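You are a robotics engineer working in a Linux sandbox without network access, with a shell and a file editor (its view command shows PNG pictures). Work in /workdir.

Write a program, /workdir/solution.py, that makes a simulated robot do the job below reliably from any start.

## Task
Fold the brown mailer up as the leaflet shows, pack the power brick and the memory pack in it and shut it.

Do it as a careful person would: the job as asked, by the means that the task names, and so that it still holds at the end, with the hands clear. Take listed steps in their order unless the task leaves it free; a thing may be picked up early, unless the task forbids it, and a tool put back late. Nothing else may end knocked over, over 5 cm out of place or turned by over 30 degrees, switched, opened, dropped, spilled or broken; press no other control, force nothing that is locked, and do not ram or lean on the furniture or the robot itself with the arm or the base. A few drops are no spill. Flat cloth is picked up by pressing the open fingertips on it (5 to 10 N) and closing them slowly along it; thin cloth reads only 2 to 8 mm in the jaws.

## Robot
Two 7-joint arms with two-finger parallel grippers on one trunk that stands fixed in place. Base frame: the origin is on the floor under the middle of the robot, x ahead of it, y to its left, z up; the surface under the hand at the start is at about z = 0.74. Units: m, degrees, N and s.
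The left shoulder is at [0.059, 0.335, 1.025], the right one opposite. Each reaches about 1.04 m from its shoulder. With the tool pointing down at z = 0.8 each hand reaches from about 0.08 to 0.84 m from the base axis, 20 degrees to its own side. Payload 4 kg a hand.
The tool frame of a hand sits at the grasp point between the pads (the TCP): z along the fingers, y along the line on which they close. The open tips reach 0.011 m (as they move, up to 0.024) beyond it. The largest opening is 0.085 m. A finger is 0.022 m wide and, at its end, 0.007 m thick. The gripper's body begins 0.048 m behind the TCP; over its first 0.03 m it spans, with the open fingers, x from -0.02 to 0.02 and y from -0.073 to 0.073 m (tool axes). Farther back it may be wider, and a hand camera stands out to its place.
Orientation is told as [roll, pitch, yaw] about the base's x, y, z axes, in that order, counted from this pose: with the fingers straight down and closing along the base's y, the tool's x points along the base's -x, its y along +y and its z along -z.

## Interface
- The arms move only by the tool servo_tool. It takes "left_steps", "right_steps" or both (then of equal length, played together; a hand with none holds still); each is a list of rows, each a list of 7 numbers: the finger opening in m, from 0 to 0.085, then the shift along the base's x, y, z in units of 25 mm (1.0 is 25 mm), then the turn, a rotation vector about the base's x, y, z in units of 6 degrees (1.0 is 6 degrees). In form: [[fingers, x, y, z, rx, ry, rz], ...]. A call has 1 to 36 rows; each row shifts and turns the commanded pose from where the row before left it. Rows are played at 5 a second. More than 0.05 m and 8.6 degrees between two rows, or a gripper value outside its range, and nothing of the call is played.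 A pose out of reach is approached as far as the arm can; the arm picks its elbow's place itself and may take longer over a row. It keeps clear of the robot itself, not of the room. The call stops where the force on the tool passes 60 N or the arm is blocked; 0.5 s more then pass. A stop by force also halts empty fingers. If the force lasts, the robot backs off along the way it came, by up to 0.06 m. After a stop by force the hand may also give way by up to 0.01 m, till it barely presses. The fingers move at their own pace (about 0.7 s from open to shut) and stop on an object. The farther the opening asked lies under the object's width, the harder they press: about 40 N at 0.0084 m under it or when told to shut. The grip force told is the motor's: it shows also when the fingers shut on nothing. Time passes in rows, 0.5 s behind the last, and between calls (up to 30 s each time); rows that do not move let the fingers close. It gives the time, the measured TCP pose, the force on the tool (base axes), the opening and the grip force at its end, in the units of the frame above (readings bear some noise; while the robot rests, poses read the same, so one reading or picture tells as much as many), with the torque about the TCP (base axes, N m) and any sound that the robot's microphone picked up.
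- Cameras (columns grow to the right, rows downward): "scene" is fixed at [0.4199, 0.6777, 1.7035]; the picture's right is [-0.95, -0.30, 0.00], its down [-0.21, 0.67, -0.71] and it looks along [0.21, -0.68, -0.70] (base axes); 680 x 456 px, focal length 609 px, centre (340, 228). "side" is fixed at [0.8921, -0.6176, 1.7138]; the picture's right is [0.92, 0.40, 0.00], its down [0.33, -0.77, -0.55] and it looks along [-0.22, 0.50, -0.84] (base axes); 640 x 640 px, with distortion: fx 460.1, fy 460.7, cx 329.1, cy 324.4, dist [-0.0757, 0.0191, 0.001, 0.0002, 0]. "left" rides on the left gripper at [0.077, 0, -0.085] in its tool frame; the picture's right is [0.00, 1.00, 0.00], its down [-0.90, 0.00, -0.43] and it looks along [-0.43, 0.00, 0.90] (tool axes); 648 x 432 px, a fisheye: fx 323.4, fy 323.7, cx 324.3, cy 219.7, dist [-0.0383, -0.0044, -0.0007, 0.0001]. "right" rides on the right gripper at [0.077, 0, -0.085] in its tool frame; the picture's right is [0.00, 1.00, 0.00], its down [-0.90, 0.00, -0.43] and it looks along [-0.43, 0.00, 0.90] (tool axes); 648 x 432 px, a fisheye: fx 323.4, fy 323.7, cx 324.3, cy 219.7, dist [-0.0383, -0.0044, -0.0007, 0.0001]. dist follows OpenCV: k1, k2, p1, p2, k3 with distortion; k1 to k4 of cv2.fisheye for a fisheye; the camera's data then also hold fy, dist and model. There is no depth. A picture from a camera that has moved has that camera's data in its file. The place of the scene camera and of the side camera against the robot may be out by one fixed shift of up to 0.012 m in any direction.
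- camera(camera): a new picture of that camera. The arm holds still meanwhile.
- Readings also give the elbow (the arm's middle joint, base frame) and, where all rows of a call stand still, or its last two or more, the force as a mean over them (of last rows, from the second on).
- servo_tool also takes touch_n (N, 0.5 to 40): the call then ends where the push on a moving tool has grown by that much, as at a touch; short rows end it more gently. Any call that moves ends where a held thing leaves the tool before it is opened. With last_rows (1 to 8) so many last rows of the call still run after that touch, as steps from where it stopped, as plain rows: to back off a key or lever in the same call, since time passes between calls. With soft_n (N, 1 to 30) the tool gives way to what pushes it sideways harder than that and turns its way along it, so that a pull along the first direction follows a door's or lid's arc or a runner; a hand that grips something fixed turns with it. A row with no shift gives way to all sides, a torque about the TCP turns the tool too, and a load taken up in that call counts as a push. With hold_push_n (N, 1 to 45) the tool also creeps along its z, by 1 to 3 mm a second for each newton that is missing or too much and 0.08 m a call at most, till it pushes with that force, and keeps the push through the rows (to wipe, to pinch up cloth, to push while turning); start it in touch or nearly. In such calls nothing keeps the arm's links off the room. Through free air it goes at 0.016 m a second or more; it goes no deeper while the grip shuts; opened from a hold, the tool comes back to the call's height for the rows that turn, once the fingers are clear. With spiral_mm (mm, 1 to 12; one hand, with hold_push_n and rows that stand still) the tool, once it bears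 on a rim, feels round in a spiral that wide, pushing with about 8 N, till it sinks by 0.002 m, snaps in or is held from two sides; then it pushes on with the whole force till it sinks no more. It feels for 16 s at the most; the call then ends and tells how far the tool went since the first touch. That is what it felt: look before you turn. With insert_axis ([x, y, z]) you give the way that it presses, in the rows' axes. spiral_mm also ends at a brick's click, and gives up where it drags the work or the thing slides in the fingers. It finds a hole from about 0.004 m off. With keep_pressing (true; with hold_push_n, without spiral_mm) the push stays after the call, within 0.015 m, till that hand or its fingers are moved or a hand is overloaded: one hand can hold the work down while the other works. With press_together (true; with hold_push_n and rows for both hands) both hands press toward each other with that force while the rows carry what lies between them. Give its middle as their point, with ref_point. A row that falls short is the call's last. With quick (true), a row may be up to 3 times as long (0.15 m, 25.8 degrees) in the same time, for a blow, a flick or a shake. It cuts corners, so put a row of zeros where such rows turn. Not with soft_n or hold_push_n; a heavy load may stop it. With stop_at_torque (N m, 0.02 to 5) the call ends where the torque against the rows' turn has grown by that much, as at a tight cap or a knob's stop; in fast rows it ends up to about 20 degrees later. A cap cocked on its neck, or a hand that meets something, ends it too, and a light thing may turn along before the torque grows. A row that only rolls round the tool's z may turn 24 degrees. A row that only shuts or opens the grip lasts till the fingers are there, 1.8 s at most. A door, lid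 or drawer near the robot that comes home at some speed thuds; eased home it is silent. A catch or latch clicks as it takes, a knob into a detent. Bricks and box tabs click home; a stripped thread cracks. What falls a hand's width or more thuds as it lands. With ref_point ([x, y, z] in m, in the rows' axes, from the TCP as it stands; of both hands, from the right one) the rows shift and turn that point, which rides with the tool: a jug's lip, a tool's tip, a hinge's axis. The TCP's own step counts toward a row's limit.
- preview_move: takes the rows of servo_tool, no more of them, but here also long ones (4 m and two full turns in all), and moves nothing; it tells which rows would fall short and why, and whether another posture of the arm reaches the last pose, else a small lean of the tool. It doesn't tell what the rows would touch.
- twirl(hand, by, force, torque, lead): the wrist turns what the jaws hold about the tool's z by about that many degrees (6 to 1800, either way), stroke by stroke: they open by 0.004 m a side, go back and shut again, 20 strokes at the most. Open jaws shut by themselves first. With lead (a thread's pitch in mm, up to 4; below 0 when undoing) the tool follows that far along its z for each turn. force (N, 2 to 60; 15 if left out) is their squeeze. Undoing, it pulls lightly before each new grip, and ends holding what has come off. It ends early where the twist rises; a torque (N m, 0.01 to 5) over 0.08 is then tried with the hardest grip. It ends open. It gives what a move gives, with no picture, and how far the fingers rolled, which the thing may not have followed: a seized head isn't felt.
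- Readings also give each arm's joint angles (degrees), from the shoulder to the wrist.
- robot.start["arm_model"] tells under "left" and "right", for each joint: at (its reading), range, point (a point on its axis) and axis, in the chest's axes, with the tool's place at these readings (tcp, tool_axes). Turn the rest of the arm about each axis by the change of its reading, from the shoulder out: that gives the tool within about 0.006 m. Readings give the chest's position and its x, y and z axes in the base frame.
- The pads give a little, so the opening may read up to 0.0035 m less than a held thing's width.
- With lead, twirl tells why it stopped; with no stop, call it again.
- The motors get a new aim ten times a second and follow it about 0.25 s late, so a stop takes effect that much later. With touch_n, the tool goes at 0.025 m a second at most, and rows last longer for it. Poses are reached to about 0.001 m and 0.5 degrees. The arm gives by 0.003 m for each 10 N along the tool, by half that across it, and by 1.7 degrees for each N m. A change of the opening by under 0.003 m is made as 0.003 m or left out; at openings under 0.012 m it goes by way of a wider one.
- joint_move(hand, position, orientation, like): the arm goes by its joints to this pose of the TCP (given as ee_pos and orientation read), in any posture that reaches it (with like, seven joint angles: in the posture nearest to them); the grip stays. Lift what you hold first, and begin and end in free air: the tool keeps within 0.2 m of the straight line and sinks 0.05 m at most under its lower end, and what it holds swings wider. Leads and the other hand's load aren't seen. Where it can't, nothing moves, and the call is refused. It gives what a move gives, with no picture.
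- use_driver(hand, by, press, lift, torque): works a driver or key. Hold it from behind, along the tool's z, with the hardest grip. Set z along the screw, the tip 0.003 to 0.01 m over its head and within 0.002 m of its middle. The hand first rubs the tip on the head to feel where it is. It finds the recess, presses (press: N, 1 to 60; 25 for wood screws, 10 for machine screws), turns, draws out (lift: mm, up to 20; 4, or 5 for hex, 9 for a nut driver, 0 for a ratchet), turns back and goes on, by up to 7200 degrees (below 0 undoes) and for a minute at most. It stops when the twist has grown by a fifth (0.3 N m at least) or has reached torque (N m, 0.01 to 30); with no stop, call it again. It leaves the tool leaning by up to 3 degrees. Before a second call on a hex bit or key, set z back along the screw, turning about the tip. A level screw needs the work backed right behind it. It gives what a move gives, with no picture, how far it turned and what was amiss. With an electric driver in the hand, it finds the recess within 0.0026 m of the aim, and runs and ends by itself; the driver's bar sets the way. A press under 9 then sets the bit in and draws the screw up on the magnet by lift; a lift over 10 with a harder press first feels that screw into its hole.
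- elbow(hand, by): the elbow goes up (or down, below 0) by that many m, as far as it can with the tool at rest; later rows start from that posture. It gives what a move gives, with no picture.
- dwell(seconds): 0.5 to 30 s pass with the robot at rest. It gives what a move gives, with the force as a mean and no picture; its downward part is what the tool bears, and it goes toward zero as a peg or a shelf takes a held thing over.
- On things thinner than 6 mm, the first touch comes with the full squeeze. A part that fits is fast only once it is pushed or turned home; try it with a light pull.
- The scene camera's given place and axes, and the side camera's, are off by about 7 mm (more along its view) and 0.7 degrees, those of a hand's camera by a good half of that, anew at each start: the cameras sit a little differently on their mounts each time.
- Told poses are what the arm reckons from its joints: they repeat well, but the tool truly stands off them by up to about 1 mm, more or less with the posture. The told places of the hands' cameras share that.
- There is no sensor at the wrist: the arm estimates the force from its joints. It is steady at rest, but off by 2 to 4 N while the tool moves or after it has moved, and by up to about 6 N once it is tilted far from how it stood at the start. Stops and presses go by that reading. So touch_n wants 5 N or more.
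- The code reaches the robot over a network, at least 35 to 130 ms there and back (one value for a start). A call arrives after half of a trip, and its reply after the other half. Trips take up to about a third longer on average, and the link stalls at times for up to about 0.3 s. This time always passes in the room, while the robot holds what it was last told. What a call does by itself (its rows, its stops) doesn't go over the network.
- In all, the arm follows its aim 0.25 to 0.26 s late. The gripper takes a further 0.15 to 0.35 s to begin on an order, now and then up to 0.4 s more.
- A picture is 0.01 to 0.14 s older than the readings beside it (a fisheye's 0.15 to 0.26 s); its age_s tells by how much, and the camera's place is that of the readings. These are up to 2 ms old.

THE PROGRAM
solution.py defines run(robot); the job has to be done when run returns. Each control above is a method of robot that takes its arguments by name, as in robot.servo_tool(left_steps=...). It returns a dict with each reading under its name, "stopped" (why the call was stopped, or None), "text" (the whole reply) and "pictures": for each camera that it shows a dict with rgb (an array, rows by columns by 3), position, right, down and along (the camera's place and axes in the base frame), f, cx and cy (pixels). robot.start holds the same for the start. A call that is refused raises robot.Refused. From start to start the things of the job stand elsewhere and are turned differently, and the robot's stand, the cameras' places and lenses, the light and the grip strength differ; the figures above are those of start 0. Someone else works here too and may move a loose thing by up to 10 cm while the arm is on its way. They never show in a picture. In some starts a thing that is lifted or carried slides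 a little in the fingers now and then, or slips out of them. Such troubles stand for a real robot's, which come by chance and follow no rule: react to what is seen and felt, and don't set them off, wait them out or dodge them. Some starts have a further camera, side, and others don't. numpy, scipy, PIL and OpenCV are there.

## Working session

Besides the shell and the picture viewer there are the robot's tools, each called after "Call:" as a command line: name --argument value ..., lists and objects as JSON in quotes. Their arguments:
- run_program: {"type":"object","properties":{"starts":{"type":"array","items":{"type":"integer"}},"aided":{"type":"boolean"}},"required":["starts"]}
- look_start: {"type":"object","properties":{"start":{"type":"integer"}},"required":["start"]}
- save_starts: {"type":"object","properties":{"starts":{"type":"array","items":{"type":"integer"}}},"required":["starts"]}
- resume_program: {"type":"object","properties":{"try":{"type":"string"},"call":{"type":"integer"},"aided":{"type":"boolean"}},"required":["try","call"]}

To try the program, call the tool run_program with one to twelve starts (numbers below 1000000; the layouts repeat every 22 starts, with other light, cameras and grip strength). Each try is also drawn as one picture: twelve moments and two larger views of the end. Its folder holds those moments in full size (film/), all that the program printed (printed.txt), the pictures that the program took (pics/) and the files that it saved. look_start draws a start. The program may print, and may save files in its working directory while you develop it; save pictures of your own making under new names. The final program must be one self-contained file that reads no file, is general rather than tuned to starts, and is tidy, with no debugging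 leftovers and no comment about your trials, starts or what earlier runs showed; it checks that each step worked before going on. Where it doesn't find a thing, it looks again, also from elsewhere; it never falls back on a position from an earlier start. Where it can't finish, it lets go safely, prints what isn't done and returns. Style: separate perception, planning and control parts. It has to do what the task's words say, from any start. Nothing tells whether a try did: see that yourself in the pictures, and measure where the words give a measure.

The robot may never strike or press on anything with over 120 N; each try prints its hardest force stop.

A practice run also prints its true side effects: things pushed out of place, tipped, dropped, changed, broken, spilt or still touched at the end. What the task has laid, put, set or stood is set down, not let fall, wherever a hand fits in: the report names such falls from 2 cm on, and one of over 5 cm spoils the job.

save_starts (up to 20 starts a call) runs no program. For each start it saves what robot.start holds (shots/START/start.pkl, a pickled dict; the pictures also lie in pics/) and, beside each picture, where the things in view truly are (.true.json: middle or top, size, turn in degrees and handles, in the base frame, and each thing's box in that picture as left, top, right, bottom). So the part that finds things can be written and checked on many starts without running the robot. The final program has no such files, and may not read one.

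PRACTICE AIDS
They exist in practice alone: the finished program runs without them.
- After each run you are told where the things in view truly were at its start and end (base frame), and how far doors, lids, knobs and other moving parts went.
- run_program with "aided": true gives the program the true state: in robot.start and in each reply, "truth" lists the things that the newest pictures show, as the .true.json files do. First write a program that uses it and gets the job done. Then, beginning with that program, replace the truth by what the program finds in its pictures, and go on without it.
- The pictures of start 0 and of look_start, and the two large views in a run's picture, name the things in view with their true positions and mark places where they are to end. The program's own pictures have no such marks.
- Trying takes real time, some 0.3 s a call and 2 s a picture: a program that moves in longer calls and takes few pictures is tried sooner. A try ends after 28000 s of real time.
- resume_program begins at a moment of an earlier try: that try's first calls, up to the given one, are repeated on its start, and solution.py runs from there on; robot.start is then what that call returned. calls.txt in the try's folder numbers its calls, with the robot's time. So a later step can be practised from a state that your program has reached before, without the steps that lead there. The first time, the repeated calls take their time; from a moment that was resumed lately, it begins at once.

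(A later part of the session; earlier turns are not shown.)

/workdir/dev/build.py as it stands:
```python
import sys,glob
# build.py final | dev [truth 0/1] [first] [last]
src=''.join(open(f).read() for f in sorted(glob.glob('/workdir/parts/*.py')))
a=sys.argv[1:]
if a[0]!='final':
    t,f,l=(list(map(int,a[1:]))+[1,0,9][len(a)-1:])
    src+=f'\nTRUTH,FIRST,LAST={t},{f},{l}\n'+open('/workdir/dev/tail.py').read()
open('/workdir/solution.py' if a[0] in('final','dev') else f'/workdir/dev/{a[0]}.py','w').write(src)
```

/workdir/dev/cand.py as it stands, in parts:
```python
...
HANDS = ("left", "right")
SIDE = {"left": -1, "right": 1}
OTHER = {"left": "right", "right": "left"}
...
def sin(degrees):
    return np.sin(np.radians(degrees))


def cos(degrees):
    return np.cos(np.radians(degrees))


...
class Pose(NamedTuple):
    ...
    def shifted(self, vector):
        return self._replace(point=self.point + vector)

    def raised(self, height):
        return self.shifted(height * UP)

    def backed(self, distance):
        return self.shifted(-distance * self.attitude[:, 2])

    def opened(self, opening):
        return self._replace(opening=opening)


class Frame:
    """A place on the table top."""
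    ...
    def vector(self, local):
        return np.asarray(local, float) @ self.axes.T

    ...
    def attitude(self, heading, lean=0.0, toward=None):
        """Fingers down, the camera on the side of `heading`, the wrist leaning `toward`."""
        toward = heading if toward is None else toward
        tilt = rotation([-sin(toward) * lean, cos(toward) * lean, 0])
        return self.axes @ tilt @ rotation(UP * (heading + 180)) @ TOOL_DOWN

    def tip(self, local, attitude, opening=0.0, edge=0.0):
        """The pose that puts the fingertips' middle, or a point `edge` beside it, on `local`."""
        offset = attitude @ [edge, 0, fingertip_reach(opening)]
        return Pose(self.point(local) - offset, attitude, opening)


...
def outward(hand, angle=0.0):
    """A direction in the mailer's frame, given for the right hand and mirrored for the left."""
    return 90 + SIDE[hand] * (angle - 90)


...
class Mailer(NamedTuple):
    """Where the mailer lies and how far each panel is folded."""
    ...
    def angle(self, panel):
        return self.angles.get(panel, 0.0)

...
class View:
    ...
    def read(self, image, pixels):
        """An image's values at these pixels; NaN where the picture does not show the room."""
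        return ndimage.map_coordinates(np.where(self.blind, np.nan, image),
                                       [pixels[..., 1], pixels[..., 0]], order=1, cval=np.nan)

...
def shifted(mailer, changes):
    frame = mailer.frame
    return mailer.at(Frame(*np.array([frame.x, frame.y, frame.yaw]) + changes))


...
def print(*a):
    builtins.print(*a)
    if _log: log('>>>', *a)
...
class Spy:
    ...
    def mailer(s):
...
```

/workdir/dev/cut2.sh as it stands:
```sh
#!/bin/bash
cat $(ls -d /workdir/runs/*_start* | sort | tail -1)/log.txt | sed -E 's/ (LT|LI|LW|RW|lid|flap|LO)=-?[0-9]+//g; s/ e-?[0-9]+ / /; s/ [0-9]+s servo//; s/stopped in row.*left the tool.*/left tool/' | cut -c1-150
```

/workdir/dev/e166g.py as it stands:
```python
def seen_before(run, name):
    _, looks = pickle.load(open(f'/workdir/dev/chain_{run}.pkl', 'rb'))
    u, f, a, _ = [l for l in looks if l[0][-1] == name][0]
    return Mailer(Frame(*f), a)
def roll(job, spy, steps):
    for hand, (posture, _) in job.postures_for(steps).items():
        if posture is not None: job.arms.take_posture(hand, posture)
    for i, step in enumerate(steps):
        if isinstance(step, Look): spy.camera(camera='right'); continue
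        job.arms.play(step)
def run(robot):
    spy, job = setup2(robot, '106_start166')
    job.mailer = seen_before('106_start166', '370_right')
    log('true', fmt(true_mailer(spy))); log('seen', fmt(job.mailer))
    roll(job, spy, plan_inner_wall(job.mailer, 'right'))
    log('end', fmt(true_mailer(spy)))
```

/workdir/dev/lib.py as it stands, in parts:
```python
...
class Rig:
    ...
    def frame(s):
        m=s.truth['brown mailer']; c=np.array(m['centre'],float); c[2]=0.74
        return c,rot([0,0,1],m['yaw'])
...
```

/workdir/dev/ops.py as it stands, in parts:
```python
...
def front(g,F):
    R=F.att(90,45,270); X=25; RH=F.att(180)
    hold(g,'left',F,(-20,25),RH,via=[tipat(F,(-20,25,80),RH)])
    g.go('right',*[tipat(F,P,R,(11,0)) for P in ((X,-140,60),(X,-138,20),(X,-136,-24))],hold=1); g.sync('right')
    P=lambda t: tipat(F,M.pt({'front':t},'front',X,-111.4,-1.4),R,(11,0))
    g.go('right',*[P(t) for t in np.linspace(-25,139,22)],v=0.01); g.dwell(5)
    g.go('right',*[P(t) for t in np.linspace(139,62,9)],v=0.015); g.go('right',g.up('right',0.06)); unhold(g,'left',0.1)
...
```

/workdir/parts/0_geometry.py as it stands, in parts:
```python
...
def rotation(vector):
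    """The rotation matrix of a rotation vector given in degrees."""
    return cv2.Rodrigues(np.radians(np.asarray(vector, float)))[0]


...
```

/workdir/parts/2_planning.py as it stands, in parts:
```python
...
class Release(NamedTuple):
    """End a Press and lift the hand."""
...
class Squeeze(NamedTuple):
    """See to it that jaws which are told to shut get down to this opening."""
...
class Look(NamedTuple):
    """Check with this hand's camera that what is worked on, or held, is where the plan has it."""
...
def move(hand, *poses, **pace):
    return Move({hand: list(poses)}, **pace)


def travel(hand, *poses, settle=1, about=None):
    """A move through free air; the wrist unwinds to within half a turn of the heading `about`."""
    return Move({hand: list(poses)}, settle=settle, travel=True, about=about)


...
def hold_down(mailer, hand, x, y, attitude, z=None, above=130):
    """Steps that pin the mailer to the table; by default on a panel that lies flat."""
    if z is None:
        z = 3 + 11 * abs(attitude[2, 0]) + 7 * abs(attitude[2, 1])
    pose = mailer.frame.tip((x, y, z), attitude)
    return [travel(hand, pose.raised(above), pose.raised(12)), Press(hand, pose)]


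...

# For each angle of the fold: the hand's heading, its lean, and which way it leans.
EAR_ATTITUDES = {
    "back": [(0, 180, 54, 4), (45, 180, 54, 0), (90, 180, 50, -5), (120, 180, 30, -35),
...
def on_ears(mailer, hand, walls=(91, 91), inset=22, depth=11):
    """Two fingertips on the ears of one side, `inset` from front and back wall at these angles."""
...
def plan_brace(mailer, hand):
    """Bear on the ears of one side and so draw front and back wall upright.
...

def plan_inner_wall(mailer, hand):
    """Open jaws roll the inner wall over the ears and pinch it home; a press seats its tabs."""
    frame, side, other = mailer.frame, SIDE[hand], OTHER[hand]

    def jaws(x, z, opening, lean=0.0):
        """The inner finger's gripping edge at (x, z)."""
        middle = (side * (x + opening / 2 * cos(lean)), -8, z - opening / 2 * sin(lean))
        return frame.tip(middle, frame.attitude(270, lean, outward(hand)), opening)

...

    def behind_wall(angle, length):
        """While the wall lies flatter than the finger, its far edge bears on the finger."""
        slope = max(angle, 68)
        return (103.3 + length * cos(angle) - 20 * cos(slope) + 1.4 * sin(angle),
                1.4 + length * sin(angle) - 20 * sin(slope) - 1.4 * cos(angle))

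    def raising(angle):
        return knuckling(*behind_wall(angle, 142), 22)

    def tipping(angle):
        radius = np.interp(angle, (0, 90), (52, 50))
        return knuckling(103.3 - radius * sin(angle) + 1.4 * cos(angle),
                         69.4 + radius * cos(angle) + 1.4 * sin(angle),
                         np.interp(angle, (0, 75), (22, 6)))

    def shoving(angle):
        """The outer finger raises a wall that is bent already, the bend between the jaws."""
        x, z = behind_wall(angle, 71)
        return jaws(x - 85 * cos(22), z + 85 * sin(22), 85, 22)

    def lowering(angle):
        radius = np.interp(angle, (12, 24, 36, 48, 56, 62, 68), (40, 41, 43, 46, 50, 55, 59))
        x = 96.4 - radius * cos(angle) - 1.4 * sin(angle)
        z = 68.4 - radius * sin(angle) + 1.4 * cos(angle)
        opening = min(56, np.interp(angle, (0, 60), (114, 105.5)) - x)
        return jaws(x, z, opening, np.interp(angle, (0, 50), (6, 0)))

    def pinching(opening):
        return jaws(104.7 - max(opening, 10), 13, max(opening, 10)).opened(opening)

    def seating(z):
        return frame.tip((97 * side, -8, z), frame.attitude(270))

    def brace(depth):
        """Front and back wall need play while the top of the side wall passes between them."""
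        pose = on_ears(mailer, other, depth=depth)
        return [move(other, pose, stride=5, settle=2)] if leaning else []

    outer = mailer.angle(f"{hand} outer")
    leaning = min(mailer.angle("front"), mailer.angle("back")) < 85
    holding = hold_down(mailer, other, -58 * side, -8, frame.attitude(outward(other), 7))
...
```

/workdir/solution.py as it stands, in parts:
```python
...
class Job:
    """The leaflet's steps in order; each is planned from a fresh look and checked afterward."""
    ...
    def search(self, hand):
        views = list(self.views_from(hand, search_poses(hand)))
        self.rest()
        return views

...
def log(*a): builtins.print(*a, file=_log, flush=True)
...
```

```bash
cd /workdir && bash dev/cut2.sh | sed -E 's/ (LFE|LBE)=-?[0-9]+//g' | head -80; ls runs/121_start166/pics | tail -22
```

```text
true (551.1,59.4,-89.5) front=89 RFE=90 RBE=90 RO=90 RT=69 RI=111 back=83
[4] R4(95,-10,13) f[1,-1,0] g22 | (551.1,59.4,-89.5) front=89 RFE=90 RBE=89 RO=89 RT=66 RI=102 back=83
       (551.1,59.4,-89.5) front=89 RFE=90 RBE=89 RO=89 RT=66 RI=102 back=83
[6] R10(94,10,33) f[0,-1,3] g22 | (551.7,59.3,-89.0) RT=62
       (551.7,59.3,-89.0) front=89 RFE=90 RBE=89 RO=89 RT=62 RI=102 back=83
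[8] R4(97,9,32) f[0,-1,0] g16 | (551.7,59.0,-89.0) RBE=90 RO=90 RT=63 RI=109
       (551.7,59.0,-89.0) front=89 RFE=90 RBE=90 RO=90 RT=63 RI=109 back=83
[10] R4(98,9,25) f[0,-1,3] g16 | (551.8,59.0,-88.9) RT=66 RI=107
       (551.8,59.0,-88.9) front=89 RFE=90 RBE=90 RO=90 RT=66 RI=107 back=83
[12] R4(97,8,18) f[-1,-2,2] g16 | RT=67 RI=106
       (551.8,59.0,-88.9) front=89 RFE=90 RBE=90 RO=90 RT=67 RI=106 back=83
[14] R4(98,10,15) f[0,-1,11] g16 | RT=71 RI=104
       (551.8,59.0,-88.9) front=89 RFE=90 RBE=90 RO=90 RT=71 RI=104 back=83
[16] R4(97,10,15) f[1,-2,25] g16 | RT=72 RI=103
       (551.8,59.0,-88.9) front=89 RFE=90 RBE=90 RO=90 RT=72 RI=103 back=83
[21] R5(100,9,15) f[-2,-1,26] g9 | RT=70 RI=110
       (551.8,59.0,-88.9) front=89 RFE=90 RBE=90 RO=90 RT=70 RI=110 back=83
[23] R5(98,10,14) f[2,-2,23] g13 | RT=80 RI=99 back=84
   ! heard: click, click
       (551.8,59.0,-88.9) front=89 RFE=90 RBE=90 RO=90 RT=80 RI=99 back=84
[25] R6(99,9,30) f[1,-1,1] g13 | (551.3,59.0,-89.0) RT=81 RI=98 back=86
       (551.3,59.0,-89.0) front=89 RFE=90 RBE=90 RO=90 RT=81 RI=98 back=86
[27] R5(99,7,35) f[1,0,1] g60 | 
       (551.3,59.0,-89.0) front=89 RFE=90 RBE=90 RO=90 RT=81 RI=98 back=86
[29] R4(98,-58,147) f[0,0,1] g60 | (551.4,58.9,-89.2)
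       (551.4,58.9,-89.2) front=89 back=86 RFE=90 RBE=90 RO=90 RT=81 RI=98
end (551.4,58.9,-89.2) front=89 back=86 RFE=90 RBE=90 RO=90 RT=81 RI=98
332_side.json
332_side.png
333_scene.json
333_scene.png
334_right.json
334_right.png
336_left.json
336_left.png
338_left.json
338_left.png
340_left.json
340_left.png
342_left.json
342_left.png
344_left.json
344_left.png
345_scene.json
345_scene.png
346_left.json
346_left.png
347_right.json
347_right.png
```

```bash
cd /workdir && python - <<'E'
p='/workdir/parts/2_planning.py'
s=open(p).read()
a=s.index('def plan_inner_wall(mailer, hand):')
b=s.index('# For each angle of the fold: the hand\'s heading, its lean, and which way it leans.\nWING_ATT')
new='''def behind_wall(angle, length):
    """Where a finger backs a side wall; one that lies flatter than it bears with its far edge."""
    slope = max(angle, 68)
    return (103.3 + length * cos(angle) - 20 * cos(slope) + 1.4 * sin(angle),
            1.4 + length * sin(angle) - 20 * sin(slope) - 1.4 * cos(angle))


class Astride(NamedTuple):
    """Poses of a hand that has one finger on either side of its side wall."""

    frame: Frame
    hand: str

    def jaws(self, x, z, opening, lean=0.0):
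        """The inner finger's gripping edge at (x, z)."""
        middle = (SIDE[self.hand] * (x + opening / 2 * cos(lean)), -8, z - opening / 2 * sin(lean))
        return self.frame.tip(middle, self.frame.attitude(270, lean, outward(self.hand)), opening)

    def knuckling(self, x, z, lean):
        """The back of the inner finger at (x, z)."""
        return self.jaws(x + 7 * cos(lean), z - 7 * sin(lean), 56, lean)

    def raising(self, angle):
        return self.knuckling(*behind_wall(angle, 142), 22)

    def tipping(self, angle):
        radius = np.interp(angle, (0, 90), (52, 50))
        return self.knuckling(103.3 - radius * sin(angle) + 1.4 * cos(angle),
                              69.4 + radius * cos(angle) + 1.4 * sin(angle),
                              np.interp(angle, (0, 75), (22, 6)))

    def shoving(self, angle):
        """The outer finger raises a wall that is bent already, the bend between the jaws."""
        x, z = behind_wall(angle, 71)
        return self.jaws(x - 85 * cos(22), z + 85 * sin(22), 85, 22)

    def lowering(self, angle):
        radius = np.interp(angle, (12, 24, 36, 48, 56, 62, 68), (40, 41, 43, 46, 50, 55, 59))
        x = 96.4 - radius * cos(angle) - 1.4 * sin(angle)
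        z = 68.4 - radius * sin(angle) + 1.4 * cos(angle)
        opening = min(56, np.interp(angle, (0, 60), (114, 105.5)) - x)
        return self.jaws(x, z, opening, np.interp(angle, (0, 50), (6, 0)))

    def pinching(self, opening, y=-8, z=13, lean=0):
        """The outer finger on the upright wall; a hand that leans meets its top with its body."""
        width = max(opening, 10)
        middle = (SIDE[self.hand] * (104.7 - width / 2), y, z)
        return self.frame.tip(middle, self.frame.attitude(270, lean), width).opened(opening)

    def seating(self, z):
        return self.frame.tip((97 * SIDE[self.hand], -8, z), self.frame.attitude(270))


def plan_first_roll(mailer, hand):
    """Open jaws bend the flat wall over the ears and pinch it home."""
    at, other = Astride(mailer.frame, hand), OTHER[hand]
    leaning = min(mailer.angle("front"), mailer.angle("back")) < 85

    def brace(depth):
        """Front and back wall need play while the top of the side wall passes between them."""
        pose = on_ears(mailer, other, depth=depth)
        return [move(other, pose, stride=5, settle=2)] if leaning else []

    def outside(pose, x, z):
        return pose.shifted(mailer.frame.vector([x * SIDE[hand], 0, z]))

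    start, clear = min(60, mailer.angle(f"{hand} outer") - 5), at.pinching(0).opened(76)
    return [travel(hand, outside(at.raising(start), 30, 80), outside(at.raising(start), 15, 5)),
            move(hand, *map(at.raising, np.linspace(start, 90, 6)),
                 *map(at.tipping, range(15, 76, 15)), stride=12, settle=1),
            move(hand, outside(at.tipping(75), 3, 0), settle=1),
            *([Release(other, 100), *plan_brace(mailer, other)] if leaning else []), *brace(-1),
            move(hand, at.tipping(90), *map(at.lowering, (12, 24, 36)), stride=6, settle=1),
            *brace(6), move(hand, *map(at.lowering, (48, 56, 62)), stride=6),
            move(hand, at.lowering(68), stride=6, settle=1),
            move(hand, *map(at.pinching, np.repeat((26, 21, 16, 11, 0), 2)), settle=3),
            Squeeze(hand, 12), move(hand, clear, settle=5), move(hand, clear.backed(140))]


def plan_second_roll(mailer, hand):
    """A wall that has sprung out stays between the jaws till the hand's body has driven it home."""
    at, start = Astride(mailer.frame, hand), mailer.angle(f"{hand} outer") - 6
    leaning = partial(at.pinching, y=12, lean=30)
    over, clear = at.shoving(start), leaning(14, z=34).opened(60)
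    return [travel(hand, over.backed(110), over.backed(60), settle=3),
            move(hand, *map(at.shoving, np.linspace(start, 90, 7)), stride=10, settle=1),
            move(hand, at.jaws(53, 76, 56, 20), settle=3),
            move(hand, *map(at.lowering, (12, 24, 36, 48, 56)), stride=6, settle=1),
            move(hand, at.pinching(30, z=28), settle=2),
            move(hand, leaning(24, z=34), stride=6, turn=4, settle=2),
            move(hand, leaning(24, z=12), leaning(16, z=0), stride=5, settle=3),
            *[move(hand, leaning(opening, z=0), settle=4) for opening in (0, 13, 0, 13)],
            move(hand, clear.opened(14), stride=6, settle=1), move(hand, clear, settle=4),
            move(hand, clear.raised(130))]


def plan_inner_wall(mailer, hand):
    """The inner wall is rolled over the ears while the box is held; a press seats its tabs."""
    at, other = Astride(mailer.frame, hand), OTHER[hand]
    bent = mailer.angle(f"{hand} top") + mailer.angle(f"{hand} inner") >= 60
    holding = mailer.frame.attitude(outward(other), 7)
    return [*hold_down(mailer, other, 58 * SIDE[other], -8, holding), Look(hand),
            *(plan_second_roll if bent else plan_first_roll)(mailer, hand),
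            travel(hand, at.seating(160), settle=4), travel(hand, at.seating(76)),
            move(hand, at.seating(62), at.seating(56), stride=5, settle=3),
            move(hand, at.seating(130)), Release(other, 130)]


'''
s=s[:a]+new+s[b:]
open(p,'w').write(s)
E
python dev/build.py cand && cat > dev/t_same.py <<'E'
import importlib.util, numpy as np
def load(p):
    spec=importlib.util.spec_from_file_location('c',p); c=importlib.util.module_from_spec(spec); spec.loader.exec_module(c); return c
A=load('/workdir/dev/solution_106.py'); B=load('/workdir/dev/cand.py')
def flat(x):
    if isinstance(x,dict): return [v for k in x for v in [k]+flat(x[k])]
    if isinstance(x,np.ndarray): return x.ravel().tolist()
    if isinstance(x,(tuple,list)): return [type(x).__name__]+[v for e in x for v in flat(e)]
    return [x]
rng=np.random.default_rng(0); worst=0
for n in range(200):
    hand=A.HANDS[n%2]; f=(rng.uniform(500,600),rng.uniform(0,100),rng.uniform(-100,-80))
    ang={'front':rng.uniform(75,92),'back':rng.uniform(66,92),f'{hand} outer':rng.uniform(30,70),f'{hand} top':rng.uniform(0,25),f'{hand} inner':rng.uniform(0,25)}
    a=flat(A.plan_inner_wall(A.Mailer(A.Frame(*f),ang),hand)); b=flat(B.plan_inner_wall(B.Mailer(B.Frame(*f),ang),hand))
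    assert len(a)==len(b)
    for u,v in zip(a,b):
        if isinstance(u,str) or u is None: assert u==v,(u,v)
        else: worst=max(worst,abs(u-v))
print('first roll the same, worst difference',worst)
E
python dev/t_same.py; awk 'length>100' dev/cand.py; bash dev/exp.sh 1 < dev/e166g.py
```

```text
first roll the same, worst difference 0
    TRUE_NAMES.update({f'{_h} front ear': f'{_h} front ear', f'{_h} back ear': f'{_h} back ear', f'{_h} lid wing': f'{_h} wing',
                       f'{_h} outer wall': f'{_h} outer', f'{_h} wall top': f'{_h} top', f'{_h} inner wall': f'{_h} inner'})
def fmt(m): return f"({m.frame.x:.1f},{m.frame.y:.1f},{m.frame.yaw:.1f}) " + ' '.join(f'{short(k)}={v:.0f}' for k, v in m.angles.items() if abs(v) > 1.5)
            start = dict(start, arm_model=pickle.load(open(f'/workdir/shots/{k % 22}/start.pkl', 'rb'))['arm_model'])
        for t in r.get('truth') or []: s.truth[t['name'].replace('brown mailer ', '')] = dict(t, n=s.n)
        for n, p in {'right outer wall': (103.3, 0), 'front wall': (0, -61.4), 'back wall': (0, 61.4), 'left outer wall': (-103.3, 0)}.items():
            yaw += np.clip(wrap(np.degrees(np.arctan2(np.sum(a[:, 0] * b[:, 1] - a[:, 1] * b[:, 0]), np.sum(a * b))) - yaw), -0.5, 0.5)
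                if e and e['n'] > s.truth.get(w + ' wall', {'n': -1})['n'] and abs(e['axis'][2]) > 0.6:
                    with open('looks.jsonl', 'a') as o: o.write(json.dumps({'n': s.n, 'camera': kw['camera'], 'truth': s.truth, 'hands': {k: v for k, v in s.last.items() if k.split('_', 1)[-1] in ('ee_pos', 'orientation', 'gripper_width', 'joint angles')}}) + '\n')
                with open('calls.jsonl', 'a') as o: o.write(json.dumps({'n': s.n, 'name': name, 'kw': kw, 'r': {k: v for k, v in r.items() if k.split('_', 1)[-1] in ('ee_pos', 'orientation', 'gripper_width', 'joint angles', 'elbow', 'contact_force', 'stopped', 't')}, 'keys': [k for k in r if k not in s.start]}, default=lambda x: np.asarray(x).tolist()) + '\n')
                    R = Rotation.from_euler('xyz', r[h + '_orientation'], degrees=True).as_matrix() @ TOOL_DOWN
                    p = F.local(np.array(r[h + '_ee_pos']) * 1000 + R[:, 2] * fingertip_reach(r[h + '_gripper_width'] * 1000))
                    o += f" {h[0].upper()}{len(kw.get(h + '_steps', ''))}({p[0]:.0f},{p[1]:.0f},{p[2]:.0f}) f{np.round(np.array(r[h + '_contact_force']) @ F.axes).astype(int).tolist()} g{r[h + '_gripper_width'] * 1000:.0f} e{r[h + '_elbow'][1] * 1000:.0f}".replace(', ', ',')
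                t = fmt(M) + (f" tilt{s.truth['brown mailer']['tilt']}" if s.truth['brown mailer'].get('tilt') else '')
                new = [w for w in t.split() if w not in getattr(s, 'words_', None) or []] if 'words_' in s.__dict__ else t.split()
            known = ('hardest press', 'stops so far', 'mean force', 'still pressing', 'ee_pos', 'orientation', 'contact_force', 'torque', 'gripper_', 'joint angles', 'elbow', 'chest', 't:')
                if not any(k in l.split(':')[0] + ':' for k in known) and 'allow a turn' not in l and l not in ('taken', ''): log('   !', l[:200])
TABLES = json.load(open('/workdir/dev/tables.json')) if os.path.exists('/workdir/dev/tables.json') else {}
def err(a, b, k=1): return f'[{a.x - b.x:+.1f} {a.y - b.y:+.1f} {wrap(k * (a.yaw - b.yaw)) / k:+.1f}]'
        m = Eyes.calibrate(s, views, blank); t = s.spy.mailer(); log('  calibrated', err(m.frame, t.frame), json.dumps({h: np.round(v, 3).tolist() for h, v in s.mounts.items()})); return t if TRUTH == 1 else m
        t = Eyes.find_table(s, views, blank) if views else Table(*TABLES[str(s.layout)]); log('  table', np.round(t, 1).tolist()); return t
            with open('finds.jsonl', 'a') as o: o.write(json.dumps({'n': s.spy.n, 'views': len(views), 'frame': [mailer.frame.x, mailer.frame.y, mailer.frame.yaw], 'angles': mailer.angles, 'expected': expected, 'mounts': {h: v.tolist() for h, v in s.mounts.items()}}) + '\n')
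        log('  look', fmt(t), f'q{outline_shown(views, m):.2f}', 'ERR', err(m.frame, t.frame), ' '.join(f'{short(k)}{m.angle(k) - v:+.0f}' for k, v in t.angles.items() if abs(m.angle(k) - v) > 2.5)); return m
            with open('finds.jsonl', 'a') as o: o.write(json.dumps({'n': s.spy.n, 'views': 1, 'frame': [mailer.frame.x, mailer.frame.y, mailer.frame.yaw], 'angles': mailer.angles, 'expected': {}, 'mounts': {h: v.tolist() for h, v in s.mounts.items()}}) + '\n')
        ok = Eyes.unmoved(s, views, mailer); log('  unmoved', ok, err(mailer.frame, s.spy.mailer().frame)); return ok
        log('  slid', round(d, 1), 'true', round(true @ unit(pose.attitude[:, 0] * (1, 1, 0)), 1), 'z', round(true[2], 1), t.get('tilt') or ''); return d
        if t is None: log('  item', item.name, 'no truth', seen and (seen.frame.x, seen.frame.y)); return seen
        true = item.at(Frame(t['centre'][0] * 1000, t['centre'][1] * 1000, wrap(2 * t['yaw'], 2 * item.frame.yaw if item.frame else 0) / 2))
        log('  item', item.name, t['centre'], t['yaw'], t.get('tilt') or '', 'ERR', seen and err(seen.frame, true.frame, 2), np.round(getattr(s, 'score', 0), 2), 'narrow' if seen and seen.width < 30 else '')
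            log('==', getattr(getattr(plan, 'func', plan), '__name__', ''), {k: (round(v.x), round(v.y), round(v.yaw)) if isinstance(v, Frame) else v for k, v in getattr(plan, 'keywords', {}).items() if k not in ('mailer', 'nooks', 'frames')},
                {h: (None if q is None else np.round(q).astype(int).tolist(), round(m)) for h, (q, m) in job.postures_for(plan(a[0])).items()})
        job.eyes = TruthEyes(); job.eyes.spy = spy; job.eyes.layout = layout_of_run() if layout is None else layout
            job.table = job.eyes.find_table(None, None); job.arms.wall = job.table.right; job.mailer = spy.mailer(); job.items = {i.name: job.eyes.find_item(None, i, None) for i in ITEMS if i.name in spy.truth}; job.look()
```

Call:
resume_program --try "106_start166" --call 279 --aided true

```text
start 166: the program ran to its end; ended at 745 s after 33 calls; force stops 0; side effects: none; picture: runs/122_start166/film.png
truly, at the start (base frame, m): brown mailer middle [0.523, 0.04, 0.741], turned -88.0 degrees; power brick middle [0.686, 0.352, 0.752], turned -131.0 degrees; brown mailer inside top [0.527, 0.04, 0.743], turned -88.0 degrees; memory pack middle [0.709, -0.197, 0.749], turned -4.0 degrees; brown mailer left inner wall middle [0.517, 0.251, 0.741], turned to 0.0 degrees (shut 90.0, open 0.0); brown mailer left wall top middle [0.518, 0.215, 0.741], turned to 0.0 degrees (shut 90.0, open 0.0); brown mailer left outer wall middle [0.519, 0.177, 0.741], turned to 0.0 degrees (shut 90.0, open 0.0); brown mailer left front ear middle [0.425, 0.164, 0.741], turned to -0.0 degrees (shut 90.0, open 0.0); brown mailer right inner wall middle [0.53, -0.172, 0.741], turned to 0.0 degrees (shut 90.0, open 0.0); brown mailer right wall top middle [0.529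, -0.135, 0.741], turned to 0.0 degrees (shut 90.0, open 0.0); brown mailer left back ear middle [0.614, 0.17, 0.741], turned to 0.0 degrees (shut 90.0, open 0.0); brown mailer right outer wall middle [0.528, -0.098, 0.741], turned to 0.0 degrees (shut 90.0, open 0.0); brown mailer right front ear middle [0.433, -0.091, 0.741], turned to -0.0 degrees (shut 90.0, open 0.0); brown mailer right back ear middle [0.621, -0.085, 0.741], turned to 0.0 degrees (shut 90.0, open 0.0); brown mailer front wall middle [0.428, 0.037, 0.741], turned to 0.0 degrees (shut 90.0, open 0.0); brown mailer left lid wing middle [0.71, 0.163, 0.741], turned to 0.0 degrees (shut 90.0, open 0.0)
truly, at the end (base frame, m): brown mailer middle [0.558, 0.061, 0.741], turned -85.0 degrees; power brick middle [0.724, 0.42, 0.752], turned 52.0 degrees; brown mailer inside top [0.562, 0.061, 0.743], turned -85.0 degrees; memory pack middle [0.723, -0.308, 0.749], turned 137.0 degrees; brown mailer right inner wall middle [0.568, -0.053, 0.814], turned to 70.9 degrees (shut 90.0, open 0.0); brown mailer right wall top middle [0.57, -0.084, 0.798], turned to 36.1 degrees (shut 90.0, open 0.0); brown mailer right front ear middle [0.526, -0.045, 0.779], turned to 84.7 degrees (shut 90.0, open 0.0); brown mailer right lid wing middle [0.661, -0.049, 0.866], turned to 0.1 degrees (shut 90.0, open 0.0); brown mailer lid middle [0.652, 0.068, 0.865], turned to -1.0 degrees (shut 90.0, open 0.0); brown mailer left lid wing middle [0.643, 0.186, 0.866], turned to -0.4 degrees (shut 90.0, open 0.0); brown mailer right outer wall middle [0.569, -0.063, 0.768], turned to 51.6 degrees (shut 90.0, open 0.0); brown mailer left front ear middle [0.509, 0.16, 0.779], turned to 84.1 degrees (shut 90.0, open 0.0);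 brown mailer right back ear middle [0.609, -0.037, 0.78], turned to 85.5 degrees (shut 90.0, open 0.0); brown mailer left back ear middle [0.593, 0.166, 0.78], turned to 86.0 degrees (shut 90.0, open 0.0); brown mailer front wall middle [0.491, 0.055, 0.775], turned to 78.6 degrees (shut 90.0, open 0.0); brown mailer tuck flap middle [0.675, 0.07, 0.953], turned to 1.0 degrees (shut 90.0, open 0.0)
truly, parts that move: brown mailer left inner wall turns from 90 (shut) to 0 (open) degrees: 0 at the start, 0 to 1.1 on the way, 1.1 at the end; brown mailer left wall top turns from 90 (shut) to 0 (open) degrees: 0 at the start, 0 to 1.1 on the way, 1 at the end; brown mailer left outer wall turns from 90 (shut) to 0 (open) degrees: 0 at the start, 0 to 35.9 on the way, 35.9 at the end; brown mailer left front ear turns from 90 (shut) to 0 (open) degrees: -0 at the start, -0 to 84.1 on the way, 84.1 at the end; brown mailer right inner wall turns from 90 (shut) to 0 (open) degrees: 0 at the start, 0 to 123.1 on the way, 70.9 at the end; brown mailer right wall top turns from 90 (shut) to 0 (open) degrees: 0 at the start, 0 to 68.7 on the way, 36.1 at the end; brown mailer left back ear turns from 90 (shut) to 0 (open) degrees: 0 at the start, 0 to 86 on the way, 86 at the end; brown mailer right outer wall turns from 90 (shut) to 0 (open) degrees: 0 at the start, 0 to 90.4 on the way, 51.6 at the end
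```

```bash
cd /workdir && bash dev/cut2.sh | sed -E 's/ (LFE|LBE)=-?[0-9]+//g' | head -80
```

```text
true (551.0,59.3,-89.0) RFE=85 RO=51 RT=42 RI=61 front=78 back=76
seen (549.9,59.0,-89.2) front=79 back=74 RFE=85 RBE=85 RO=50 RT=56 RI=48
[4] 688s joint R0(231,-18,269) f[1,-1,2] g0 | (551.0,59.3,-89.0) RFE=85 RO=51 RT=42 RI=61 front=78 back=76
[5] L22(-58,-10,16) f[0,1,2] g0 | (551.3,59.4,-89.4) front=79 RBE=86
[6] L6(-57,-9,3) f[-1,-3,15] g0 | 
[7] L4(-57,-9,3) f[-2,-6,26] g0 | 
[8] L3(-57,-9,3) f[-1,-1,25] g0 | 
[10] R36(130,-9,103) f[1,2,0] g85 | (551.4,59.4,-89.3)
[11] R4(130,-9,103) f[1,2,0] g85 | 
[12] R13(66,-10,68) f[3,0,0] g85 | front=78 RFE=89 RBE=89 RO=88
[13] R4(80,-10,66) f[0,1,0] g56 | back=75 RO=87
[14] R12(85,-9,31) f[0,1,6] g41 | back=76 RO=89 RT=36 RI=106
[15] R3(87,-9,30) f[0,0,6] g35 | back=77 RI=111
[16] R10(91,-8,35) f[0,-8,7] g30 | (558.8,60.8,-85.6) front=79 back=78 RO=90 RT=40 RI=113
[17] R11(96,-2,22) f[7,-10,38] g20 | (559.0,61.0,-85.5) front=80 back=80 RFE=90 RBE=90 RT=53 RI=115
[18] R5(99,-1,18) f[5,-7,31] g12 | front=82 back=81 RT=54 RI=123
[19] R5(99,-2,15) f[5,-7,30] g13 | back=82 RT=61 RI=115
[20] R5(100,-2,15) f[5,-7,26] g10 | front=83 back=83 RT=64 RI=116
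[21] R5(99,-2,15) f[3,-6,30] g13 | RT=69 RI=109
[22] R7(99,-3,33) f[0,0,0] g14 | front=82 back=82 RT=58 RI=116
[23] R5(99,-6,38) f[0,0,0] g60 | RFE=89 RBE=89 RO=88 RT=52 RI=93
[24] R4(99,-6,169) f[0,1,2] g60 | (558.8,61.0,-85.5) front=79 back=76 RFE=85 RT=39 RI=71
[25] R10(97,-23,160) f[1,-1,-1] g0 | 
[26] R4(98,-23,77) f[1,0,2] g0 | RBE=85 RO=51 RT=40 RI=73
[27] R8(90,-23,74) f[-3,-6,34] g0 | RFE=91 RBE=98 RO=58 RT=36 RI=77
[28] R2(97,-24,129) f[1,-2,-1] g0 | RFE=85 RBE=86 RO=52 RI=71
[29] L4(-56,-9,23) f[0,0,1] g0 | (558.4,61.0,-85.3)
[30] L4(-56,-9,134) f[1,0,0] g0 | (558.1,61.1,-85.0)
end (558.1,61.1,-85.0) front=79 back=76 RFE=85 RBE=86 RO=52 RT=36 RI=71
```

```bash
cd /workdir && python - <<'E'
p='/workdir/parts/2_planning.py'
s=open(p).read()
def rep(a,b):
    global s
    assert s.count(a)==1,a; s=s.replace(a,b)
rep('''    """Poses of a hand that has one finger on either side of its side wall."""

    frame: Frame
    hand: str

    def jaws(self, x, z, opening, lean=0.0):
        """The inner finger's gripping edge at (x, z)."""
        middle = (SIDE[self.hand] * (x + opening / 2 * cos(lean)), -8, z - opening / 2 * sin(lean))
        return self.frame.tip(middle, self.frame.attitude(270, lean, outward(self.hand)), opening)
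''','''    """Poses of a hand that works on its side wall at `y`, slanting along it toward the front."""

    frame: Frame
    hand: str
    y: float = -8.0
    slant: float = 0.0

    def jaws(self, x, z, opening, lean=0.0):
        """The lower end of the inner finger's gripping edge at (x, z)."""
        middle = (SIDE[self.hand] * (x + opening / 2 * cos(lean)), self.y,
                  z - opening / 2 * sin(lean) + 11 * sin(self.slant))
        attitude = (rotation(self.frame.vector([self.slant, 0, 0]))
                    @ self.frame.attitude(270, lean, outward(self.hand)))
        return self.frame.tip(middle, attitude, opening)
''')
rep('''    def pinching(self, opening, y=-8, z=13, lean=0):
        """The outer finger on the upright wall; a hand that leans meets its top with its body."""
        width = max(opening, 10)
        middle = (SIDE[self.hand] * (104.7 - width / 2), y, z)
        return self.frame.tip(middle, self.frame.attitude(270, lean), width).opened(opening)
''','''    def pinching(self, opening, z=13):
        return self.jaws(104.7 - max(opening, 10), z, max(opening, 10)).opened(opening)
''')
rep("(97 * SIDE[self.hand], -8, z)","(97 * SIDE[self.hand], self.y, z)")
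a=s.index('def plan_second_roll'); b=s.index('def plan_inner_wall')
s=s[:a]+'''def plan_second_roll(mailer, hand):
    """A wall that has sprung out is driven home while it is still between the jaws.

    The slanting hand bears on the wall's top with its body; each pinch lets the tabs pass their
    slots, till they drop in.
    """
    at, start = Astride(mailer.frame, hand, 12, 30), mailer.angle(f"{hand} outer") - 6
    over, clear = at.shoving(start), at.pinching(14, 28).opened(60)
    return [travel(hand, over.backed(110), over.backed(60), settle=3),
            move(hand, *map(at.shoving, np.linspace(start, 90, 7)), stride=10, settle=1),
            move(hand, at.jaws(53, 76, 56, 20), settle=3),
            move(hand, *map(at.lowering, (12, 24, 36, 48, 56)), stride=6, settle=1),
            move(hand, at.pinching(28, 18), at.pinching(20, -5), stride=5, settle=2),
            *[move(hand, at.pinching(opening, -5), settle=4) for opening in (0, 13) * 6],
            move(hand, clear.opened(14), stride=6, settle=1), move(hand, clear, settle=4),
            move(hand, clear.raised(130))]


'''+s[b:]
open(p,'w').write(s)
E
python dev/build.py cand; python dev/t_same.py; cat parts/*.py | awk 'length>100'; bash dev/exp.sh 1 < dev/e166g.py
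```

```text
first roll the same, worst difference 0
```

Call:
resume_program --try "106_start166" --call 279 --aided true

```text
start 166: the program ran to its end; ended at 755 s after 39 calls; force stops 0; side effects: none; picture: runs/123_start166/film.png
truly, at the start (base frame, m): brown mailer middle [0.523, 0.04, 0.741], turned -88.0 degrees; power brick middle [0.686, 0.352, 0.752], turned -131.0 degrees; brown mailer inside top [0.527, 0.04, 0.743], turned -88.0 degrees; memory pack middle [0.709, -0.197, 0.749], turned -4.0 degrees; brown mailer left inner wall middle [0.517, 0.251, 0.741], turned to 0.0 degrees (shut 90.0, open 0.0); brown mailer left wall top middle [0.518, 0.215, 0.741], turned to 0.0 degrees (shut 90.0, open 0.0); brown mailer left outer wall middle [0.519, 0.177, 0.741], turned to 0.0 degrees (shut 90.0, open 0.0); brown mailer left front ear middle [0.425, 0.164, 0.741], turned to -0.0 degrees (shut 90.0, open 0.0); brown mailer right inner wall middle [0.53, -0.172, 0.741], turned to 0.0 degrees (shut 90.0, open 0.0); brown mailer right wall top middle [0.529, -0.135, 0.741], turned to 0.0 degrees (shut 90.0, open 0.0); brown mailer left back ear middle [0.614, 0.17, 0.741], turned to 0.0 degrees (shut 90.0, open 0.0); brown mailer right outer wall middle [0.528, -0.098, 0.741], turned to 0.0 degrees (shut 90.0, open 0.0); brown mailer right front ear middle [0.433, -0.091, 0.741], turned to -0.0 degrees (shut 90.0, open 0.0); brown mailer right back ear middle [0.621, -0.085, 0.741], turned to 0.0 degrees (shut 90.0, open 0.0); brown mailer front wall middle [0.428, 0.037, 0.741], turned to 0.0 degrees (shut 90.0, open 0.0); brown mailer left lid wing middle [0.71, 0.163, 0.741], turned to 0.0 degrees (shut 90.0,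 open 0.0)
truly, at the end (base frame, m): brown mailer middle [0.552, 0.06, 0.741], turned -89.0 degrees; power brick middle [0.724, 0.42, 0.752], turned 52.0 degrees; brown mailer inside top [0.556, 0.06, 0.743], turned -89.0 degrees; memory pack middle [0.723, -0.308, 0.749], turned 137.0 degrees; brown mailer right lid wing middle [0.621, -0.057, 0.87], turned to 0.1 degrees (shut 90.0, open 0.0); brown mailer right wall top middle [0.553, -0.041, 0.81], turned to 87.8 degrees (shut 90.0, open 0.0); brown mailer lid middle [0.619, 0.061, 0.869], turned to -0.9 degrees (shut 90.0, open 0.0); brown mailer left lid wing middle [0.618, 0.178, 0.87], turned to -0.4 degrees (shut 90.0, open 0.0); brown mailer tuck flap middle [0.624, 0.061, 0.959], turned to 1.0 degrees (shut 90.0, open 0.0); brown mailer right inner wall middle [0.553, -0.037, 0.776], turned to 91.6 degrees (shut 90.0, open 0.0); brown mailer right outer wall middle [0.553, -0.044, 0.776], turned to 89.6 degrees (shut 90.0, open 0.0); brown mailer right front ear middle [0.518, -0.041, 0.775], turned to 89.5 degrees (shut 90.0, open 0.0); brown mailer right back ear middle [0.588, -0.04, 0.775], turned to 89.5 degrees (shut 90.0, open 0.0); brown mailer left front ear middle [0.515, 0.162, 0.775], turned to 84.1 degrees (shut 90.0, open 0.0); brown mailer left back ear middle [0.586, 0.162, 0.775], turned to 86.0 degrees (shut 90.0, open 0.0); brown mailer front wall middle [0.489, 0.059, 0.775], turned to 87.8 degrees (shut 90.0, open 0.0)
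truly, parts that move: brown mailer left inner wall turns from 90 (shut) to 0 (open) degrees: 0 at the start, 0 to 1.1 on the way, 1.1 at the end; brown mailer left wall top turns from 90 (shut) to 0 (open) degrees: 0 at the start, 0 to 1.1 on the way, 1 at the end; brown mailer left outer wall turns from 90 (shut) to 0 (open) degrees: 0 at the start, 0 to 35.4 on the way, 35.4 at the end; brown mailer left front ear turns from 90 (shut) to 0 (open) degrees: -0 at the start, -0 to 84.1 on the way, 84.1 at the end; brown mailer right inner wall turns from 90 (shut) to 0 (open) degrees: 0 at the start, 0 to 118.3 on the way, 91.6 at the end; brown mailer right wall top turns from 90 (shut) to 0 (open) degrees: 0 at the start, 0 to 88.9 on the way, 87.8 at the end; brown mailer left back ear turns from 90 (shut) to 0 (open) degrees: 0 at the start, 0 to 86 on the way, 86 at the end; brown mailer right outer wall turns from 90 (shut) to 0 (open) degrees: 0 at the start, 0 to 90.4 on the way, 89.6 at the end
```

```bash
cd /workdir && bash dev/cut2.sh | sed -E 's/ (LFE|LBE)=-?[0-9]+//g' | head -80
```

```text
true (551.0,59.3,-89.0) RFE=85 RO=51 RT=42 RI=61 front=78 back=76
seen (549.9,59.0,-89.2) front=79 back=74 RFE=85 RBE=85 RO=50 RT=56 RI=48
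[4] 690s joint R0(231,-18,269) f[2,2,3] g0 | (551.0,59.3,-89.0) RFE=85 RO=51 RT=42 RI=61 front=78 back=76
[5] L22(-58,-10,16) f[1,0,2] g0 | (551.3,59.4,-89.4) front=79 RBE=86
[6] L6(-57,-10,3) f[-2,-4,13] g0 | 
[7] L4(-57,-10,3) f[-1,-6,26] g0 | 
[8] L3(-57,-10,3) f[0,-2,26] g0 | 
[10] R36(141,-28,124) f[0,2,3] g85 | (551.4,59.4,-89.3)
[11] R4(131,-18,103) f[0,-1,1] g85 | 
[12] R14(66,10,74) f[3,1,2] g85 | front=78 RFE=89 RBE=89 RO=88
[13] R4(80,10,72) f[1,0,0] g56 | 
[14] R13(86,10,38) f[1,-3,10] g39 | (551.6,59.4,-89.3) back=77 RO=89 RT=41 RI=102
[15] R9(90,12,26) f[3,-8,40] g29 | front=79 back=78 RFE=90 RO=90 RT=45 RI=113
[16] R5(95,12,22) f[4,-8,36] g20 | front=80 back=79 RBE=90 RT=52 RI=116
[17] R5(93,13,19) f[0,-5,31] g23 | front=81 back=80 RFE=89 RI=113
[18] R5(96,13,17) f[-1,-2,30] g16 | back=81 RFE=90 RT=57 RI=115
[19] R5(97,13,16) f[2,-4,29] g16 | front=82 back=82 RT=60 RI=114
[20] R5(100,13,16) f[3,-1,28] g9 | (551.6,59.6,-89.3) RT=61 RI=118
[21] R5(98,12,15) f[7,-2,29] g13 | front=83 back=83 RT=67 RI=109
[22] R5(100,13,15) f[0,-1,28] g9 | RT=69 RI=111
[23] R5(98,12,14) f[3,-3,26] g14 | RT=76 RI=103
[24] R5(100,12,13) f[3,-1,26] g10 | front=84 back=84 RT=80 RI=100
[25] R5(98,13,13) f[3,0,23] g13 | RFE=91 RBE=91 RT=84 RI=96
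   ! heard: click, click
[26] R5(100,13,13) f[3,-1,24] g10 | front=87 back=87 RFE=90 RBE=90 RT=87 RI=93
[27] R5(98,13,13) f[4,0,24] g13 | 
[28] R7(98,10,33) f[1,0,1] g13 | front=88 back=88 RT=86 RI=94
[29] R5(98,8,38) f[1,0,3] g61 | 
[30] R4(98,8,169) f[1,0,0] g61 | (551.6,59.7,-89.3)
[31] R10(97,-9,160) f[2,1,0] g0 | 
[32] R4(98,-10,75) f[1,-1,0] g0 | (551.6,59.6,-89.3)
[33] R8(97,-10,70) f[6,-5,23] g0 | (551.8,59.6,-89.5) RT=89 RI=92
[34] R2(98,-10,131) f[1,-1,1] g0 | RT=88
[35] L4(-56,-9,23) f[-1,0,1] g0 | (551.6,59.8,-89.1)
[36] L4(-56,-9,134) f[1,1,1] g0 | (551.5,59.8,-89.0)
end (551.5,59.8,-89.0) front=88 back=88 RFE=90 RBE=90 RO=90 RT=88 RI=92
```

```bash
cd /workdir && python - <<'E'
p='/workdir/parts/2_planning.py'
s=open(p).read()
a='''            move(hand, at.pinching(28, 18), at.pinching(20, -5), stride=5, settle=2),
            *[move(hand, at.pinching(opening, -5), settle=4) for opening in (0, 13) * 6],
'''
b='''            move(hand, at.pinching(28, 18), stride=5, settle=2),
            *[move(hand, at.pinching(opening, z), stride=5, settle=4)
              for z in np.maximum(-5, np.arange(8, -36, -4)) for opening in (0, 13)],
'''
assert a in s
b=b.replace("np.maximum(-5, np.arange(8, -36, -4))","(8, 4, 0, *[-5] * 8)")
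open(p,'w').write(s.replace(a,b))
E
cat > dev/esab.py <<'E'
_plan_inner_wall, _dev_run = plan_inner_wall, run
SPOILT = set()
def spoil(steps, mailer, hand, kind):
    at = Astride(mailer.frame, hand); other = OTHER[hand]
    def index(pose): return next(i for i, s in enumerate(steps) if isinstance(s, Move) and hand in s.paths and np.allclose(s.paths[hand][-1].point, pose.point) and abs(s.paths[hand][-1].opening - pose.opening) < 1e-6)
    def leave(pose): return [move(hand, pose.opened(76), settle=4), move(hand, pose.opened(76).backed(150)), Release(other, 130)]
    i36 = index(at.lowering(36)); i68 = index(at.lowering(68)); iseat = index(at.seating(160))
    if kind == 'nobrace':
        i = next(i for i, s in enumerate(steps) if isinstance(s, Look))
        return steps[:i + 4] + [steps[i36], move(hand, at.lowering(48), stride=6, settle=1)] + leave(at.lowering(48))
    if kind == 'early': return steps[:i36 + 1] + leave(at.lowering(36))
    if kind == 'late': return steps[:i68] + leave(at.lowering(62))
    if kind == 'weak': return steps[:i36 + 1] + [s for s in steps[i36 + 1:] if not (isinstance(s, Move) and other in s.paths)]
    if kind == 'unseated': return steps[:iseat] + [Release(other, 130)]
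KINDS = [('nobrace', 'late'), ('weak', 'early'), ('early', 'unseated'), ('unseated', 'late'), ('weak', 'late'), ('late', 'unseated')]
def plan_inner_wall(mailer, hand):
    steps = _plan_inner_wall(mailer, hand)
    if hand in SPOILT: return steps
    return spoil(steps, mailer, hand, KINDS[NUMBER % 6][hand == 'left'])
NUMBER = int(re.search(r'start(\d+)', os.getcwd()).group(1)) if '/runs/' in os.getcwd() else 0
_work = Job.work_on_mailer
def work(self, plan, *a, **k):
    _work(self, plan, *a, **k)
    if getattr(plan, 'func', None) is plan_inner_wall:
        hand = plan.keywords['hand']; log('ROLLED', hand, 'again' if hand in SPOILT else KINDS[NUMBER % 6][hand == 'left'], 'clicks', self.arms.clicks); SPOILT.add(hand)
Job.work_on_mailer = work
E
bash dev/exp.sh 2 < dev/esab.py && python - <<'E'
import importlib.util
spec=importlib.util.spec_from_file_location('c','/workdir/solution.py'); c=importlib.util.module_from_spec(spec); spec.loader.exec_module(c)
for n in range(6):
    c.NUMBER=n
    for h,ang in (('right',{'front':78,'back':68,'right outer':44}),('left',{'front':90,'back':88,'left outer':36})):
        st=c.plan_inner_wall(c.Mailer(c.Frame(550,60,-90),ang),h); print(n,h,len(st),end=' | ')
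    print()
E
```

```text
0 right 11 | 0 left 11 | 
1 right 39 | 1 left 10 | 
2 right 31 | 2 left 14 | 
3 right 36 | 3 left 11 | 
4 right 39 | 4 left 11 | 
5 right 33 | 5 left 14 | 
```

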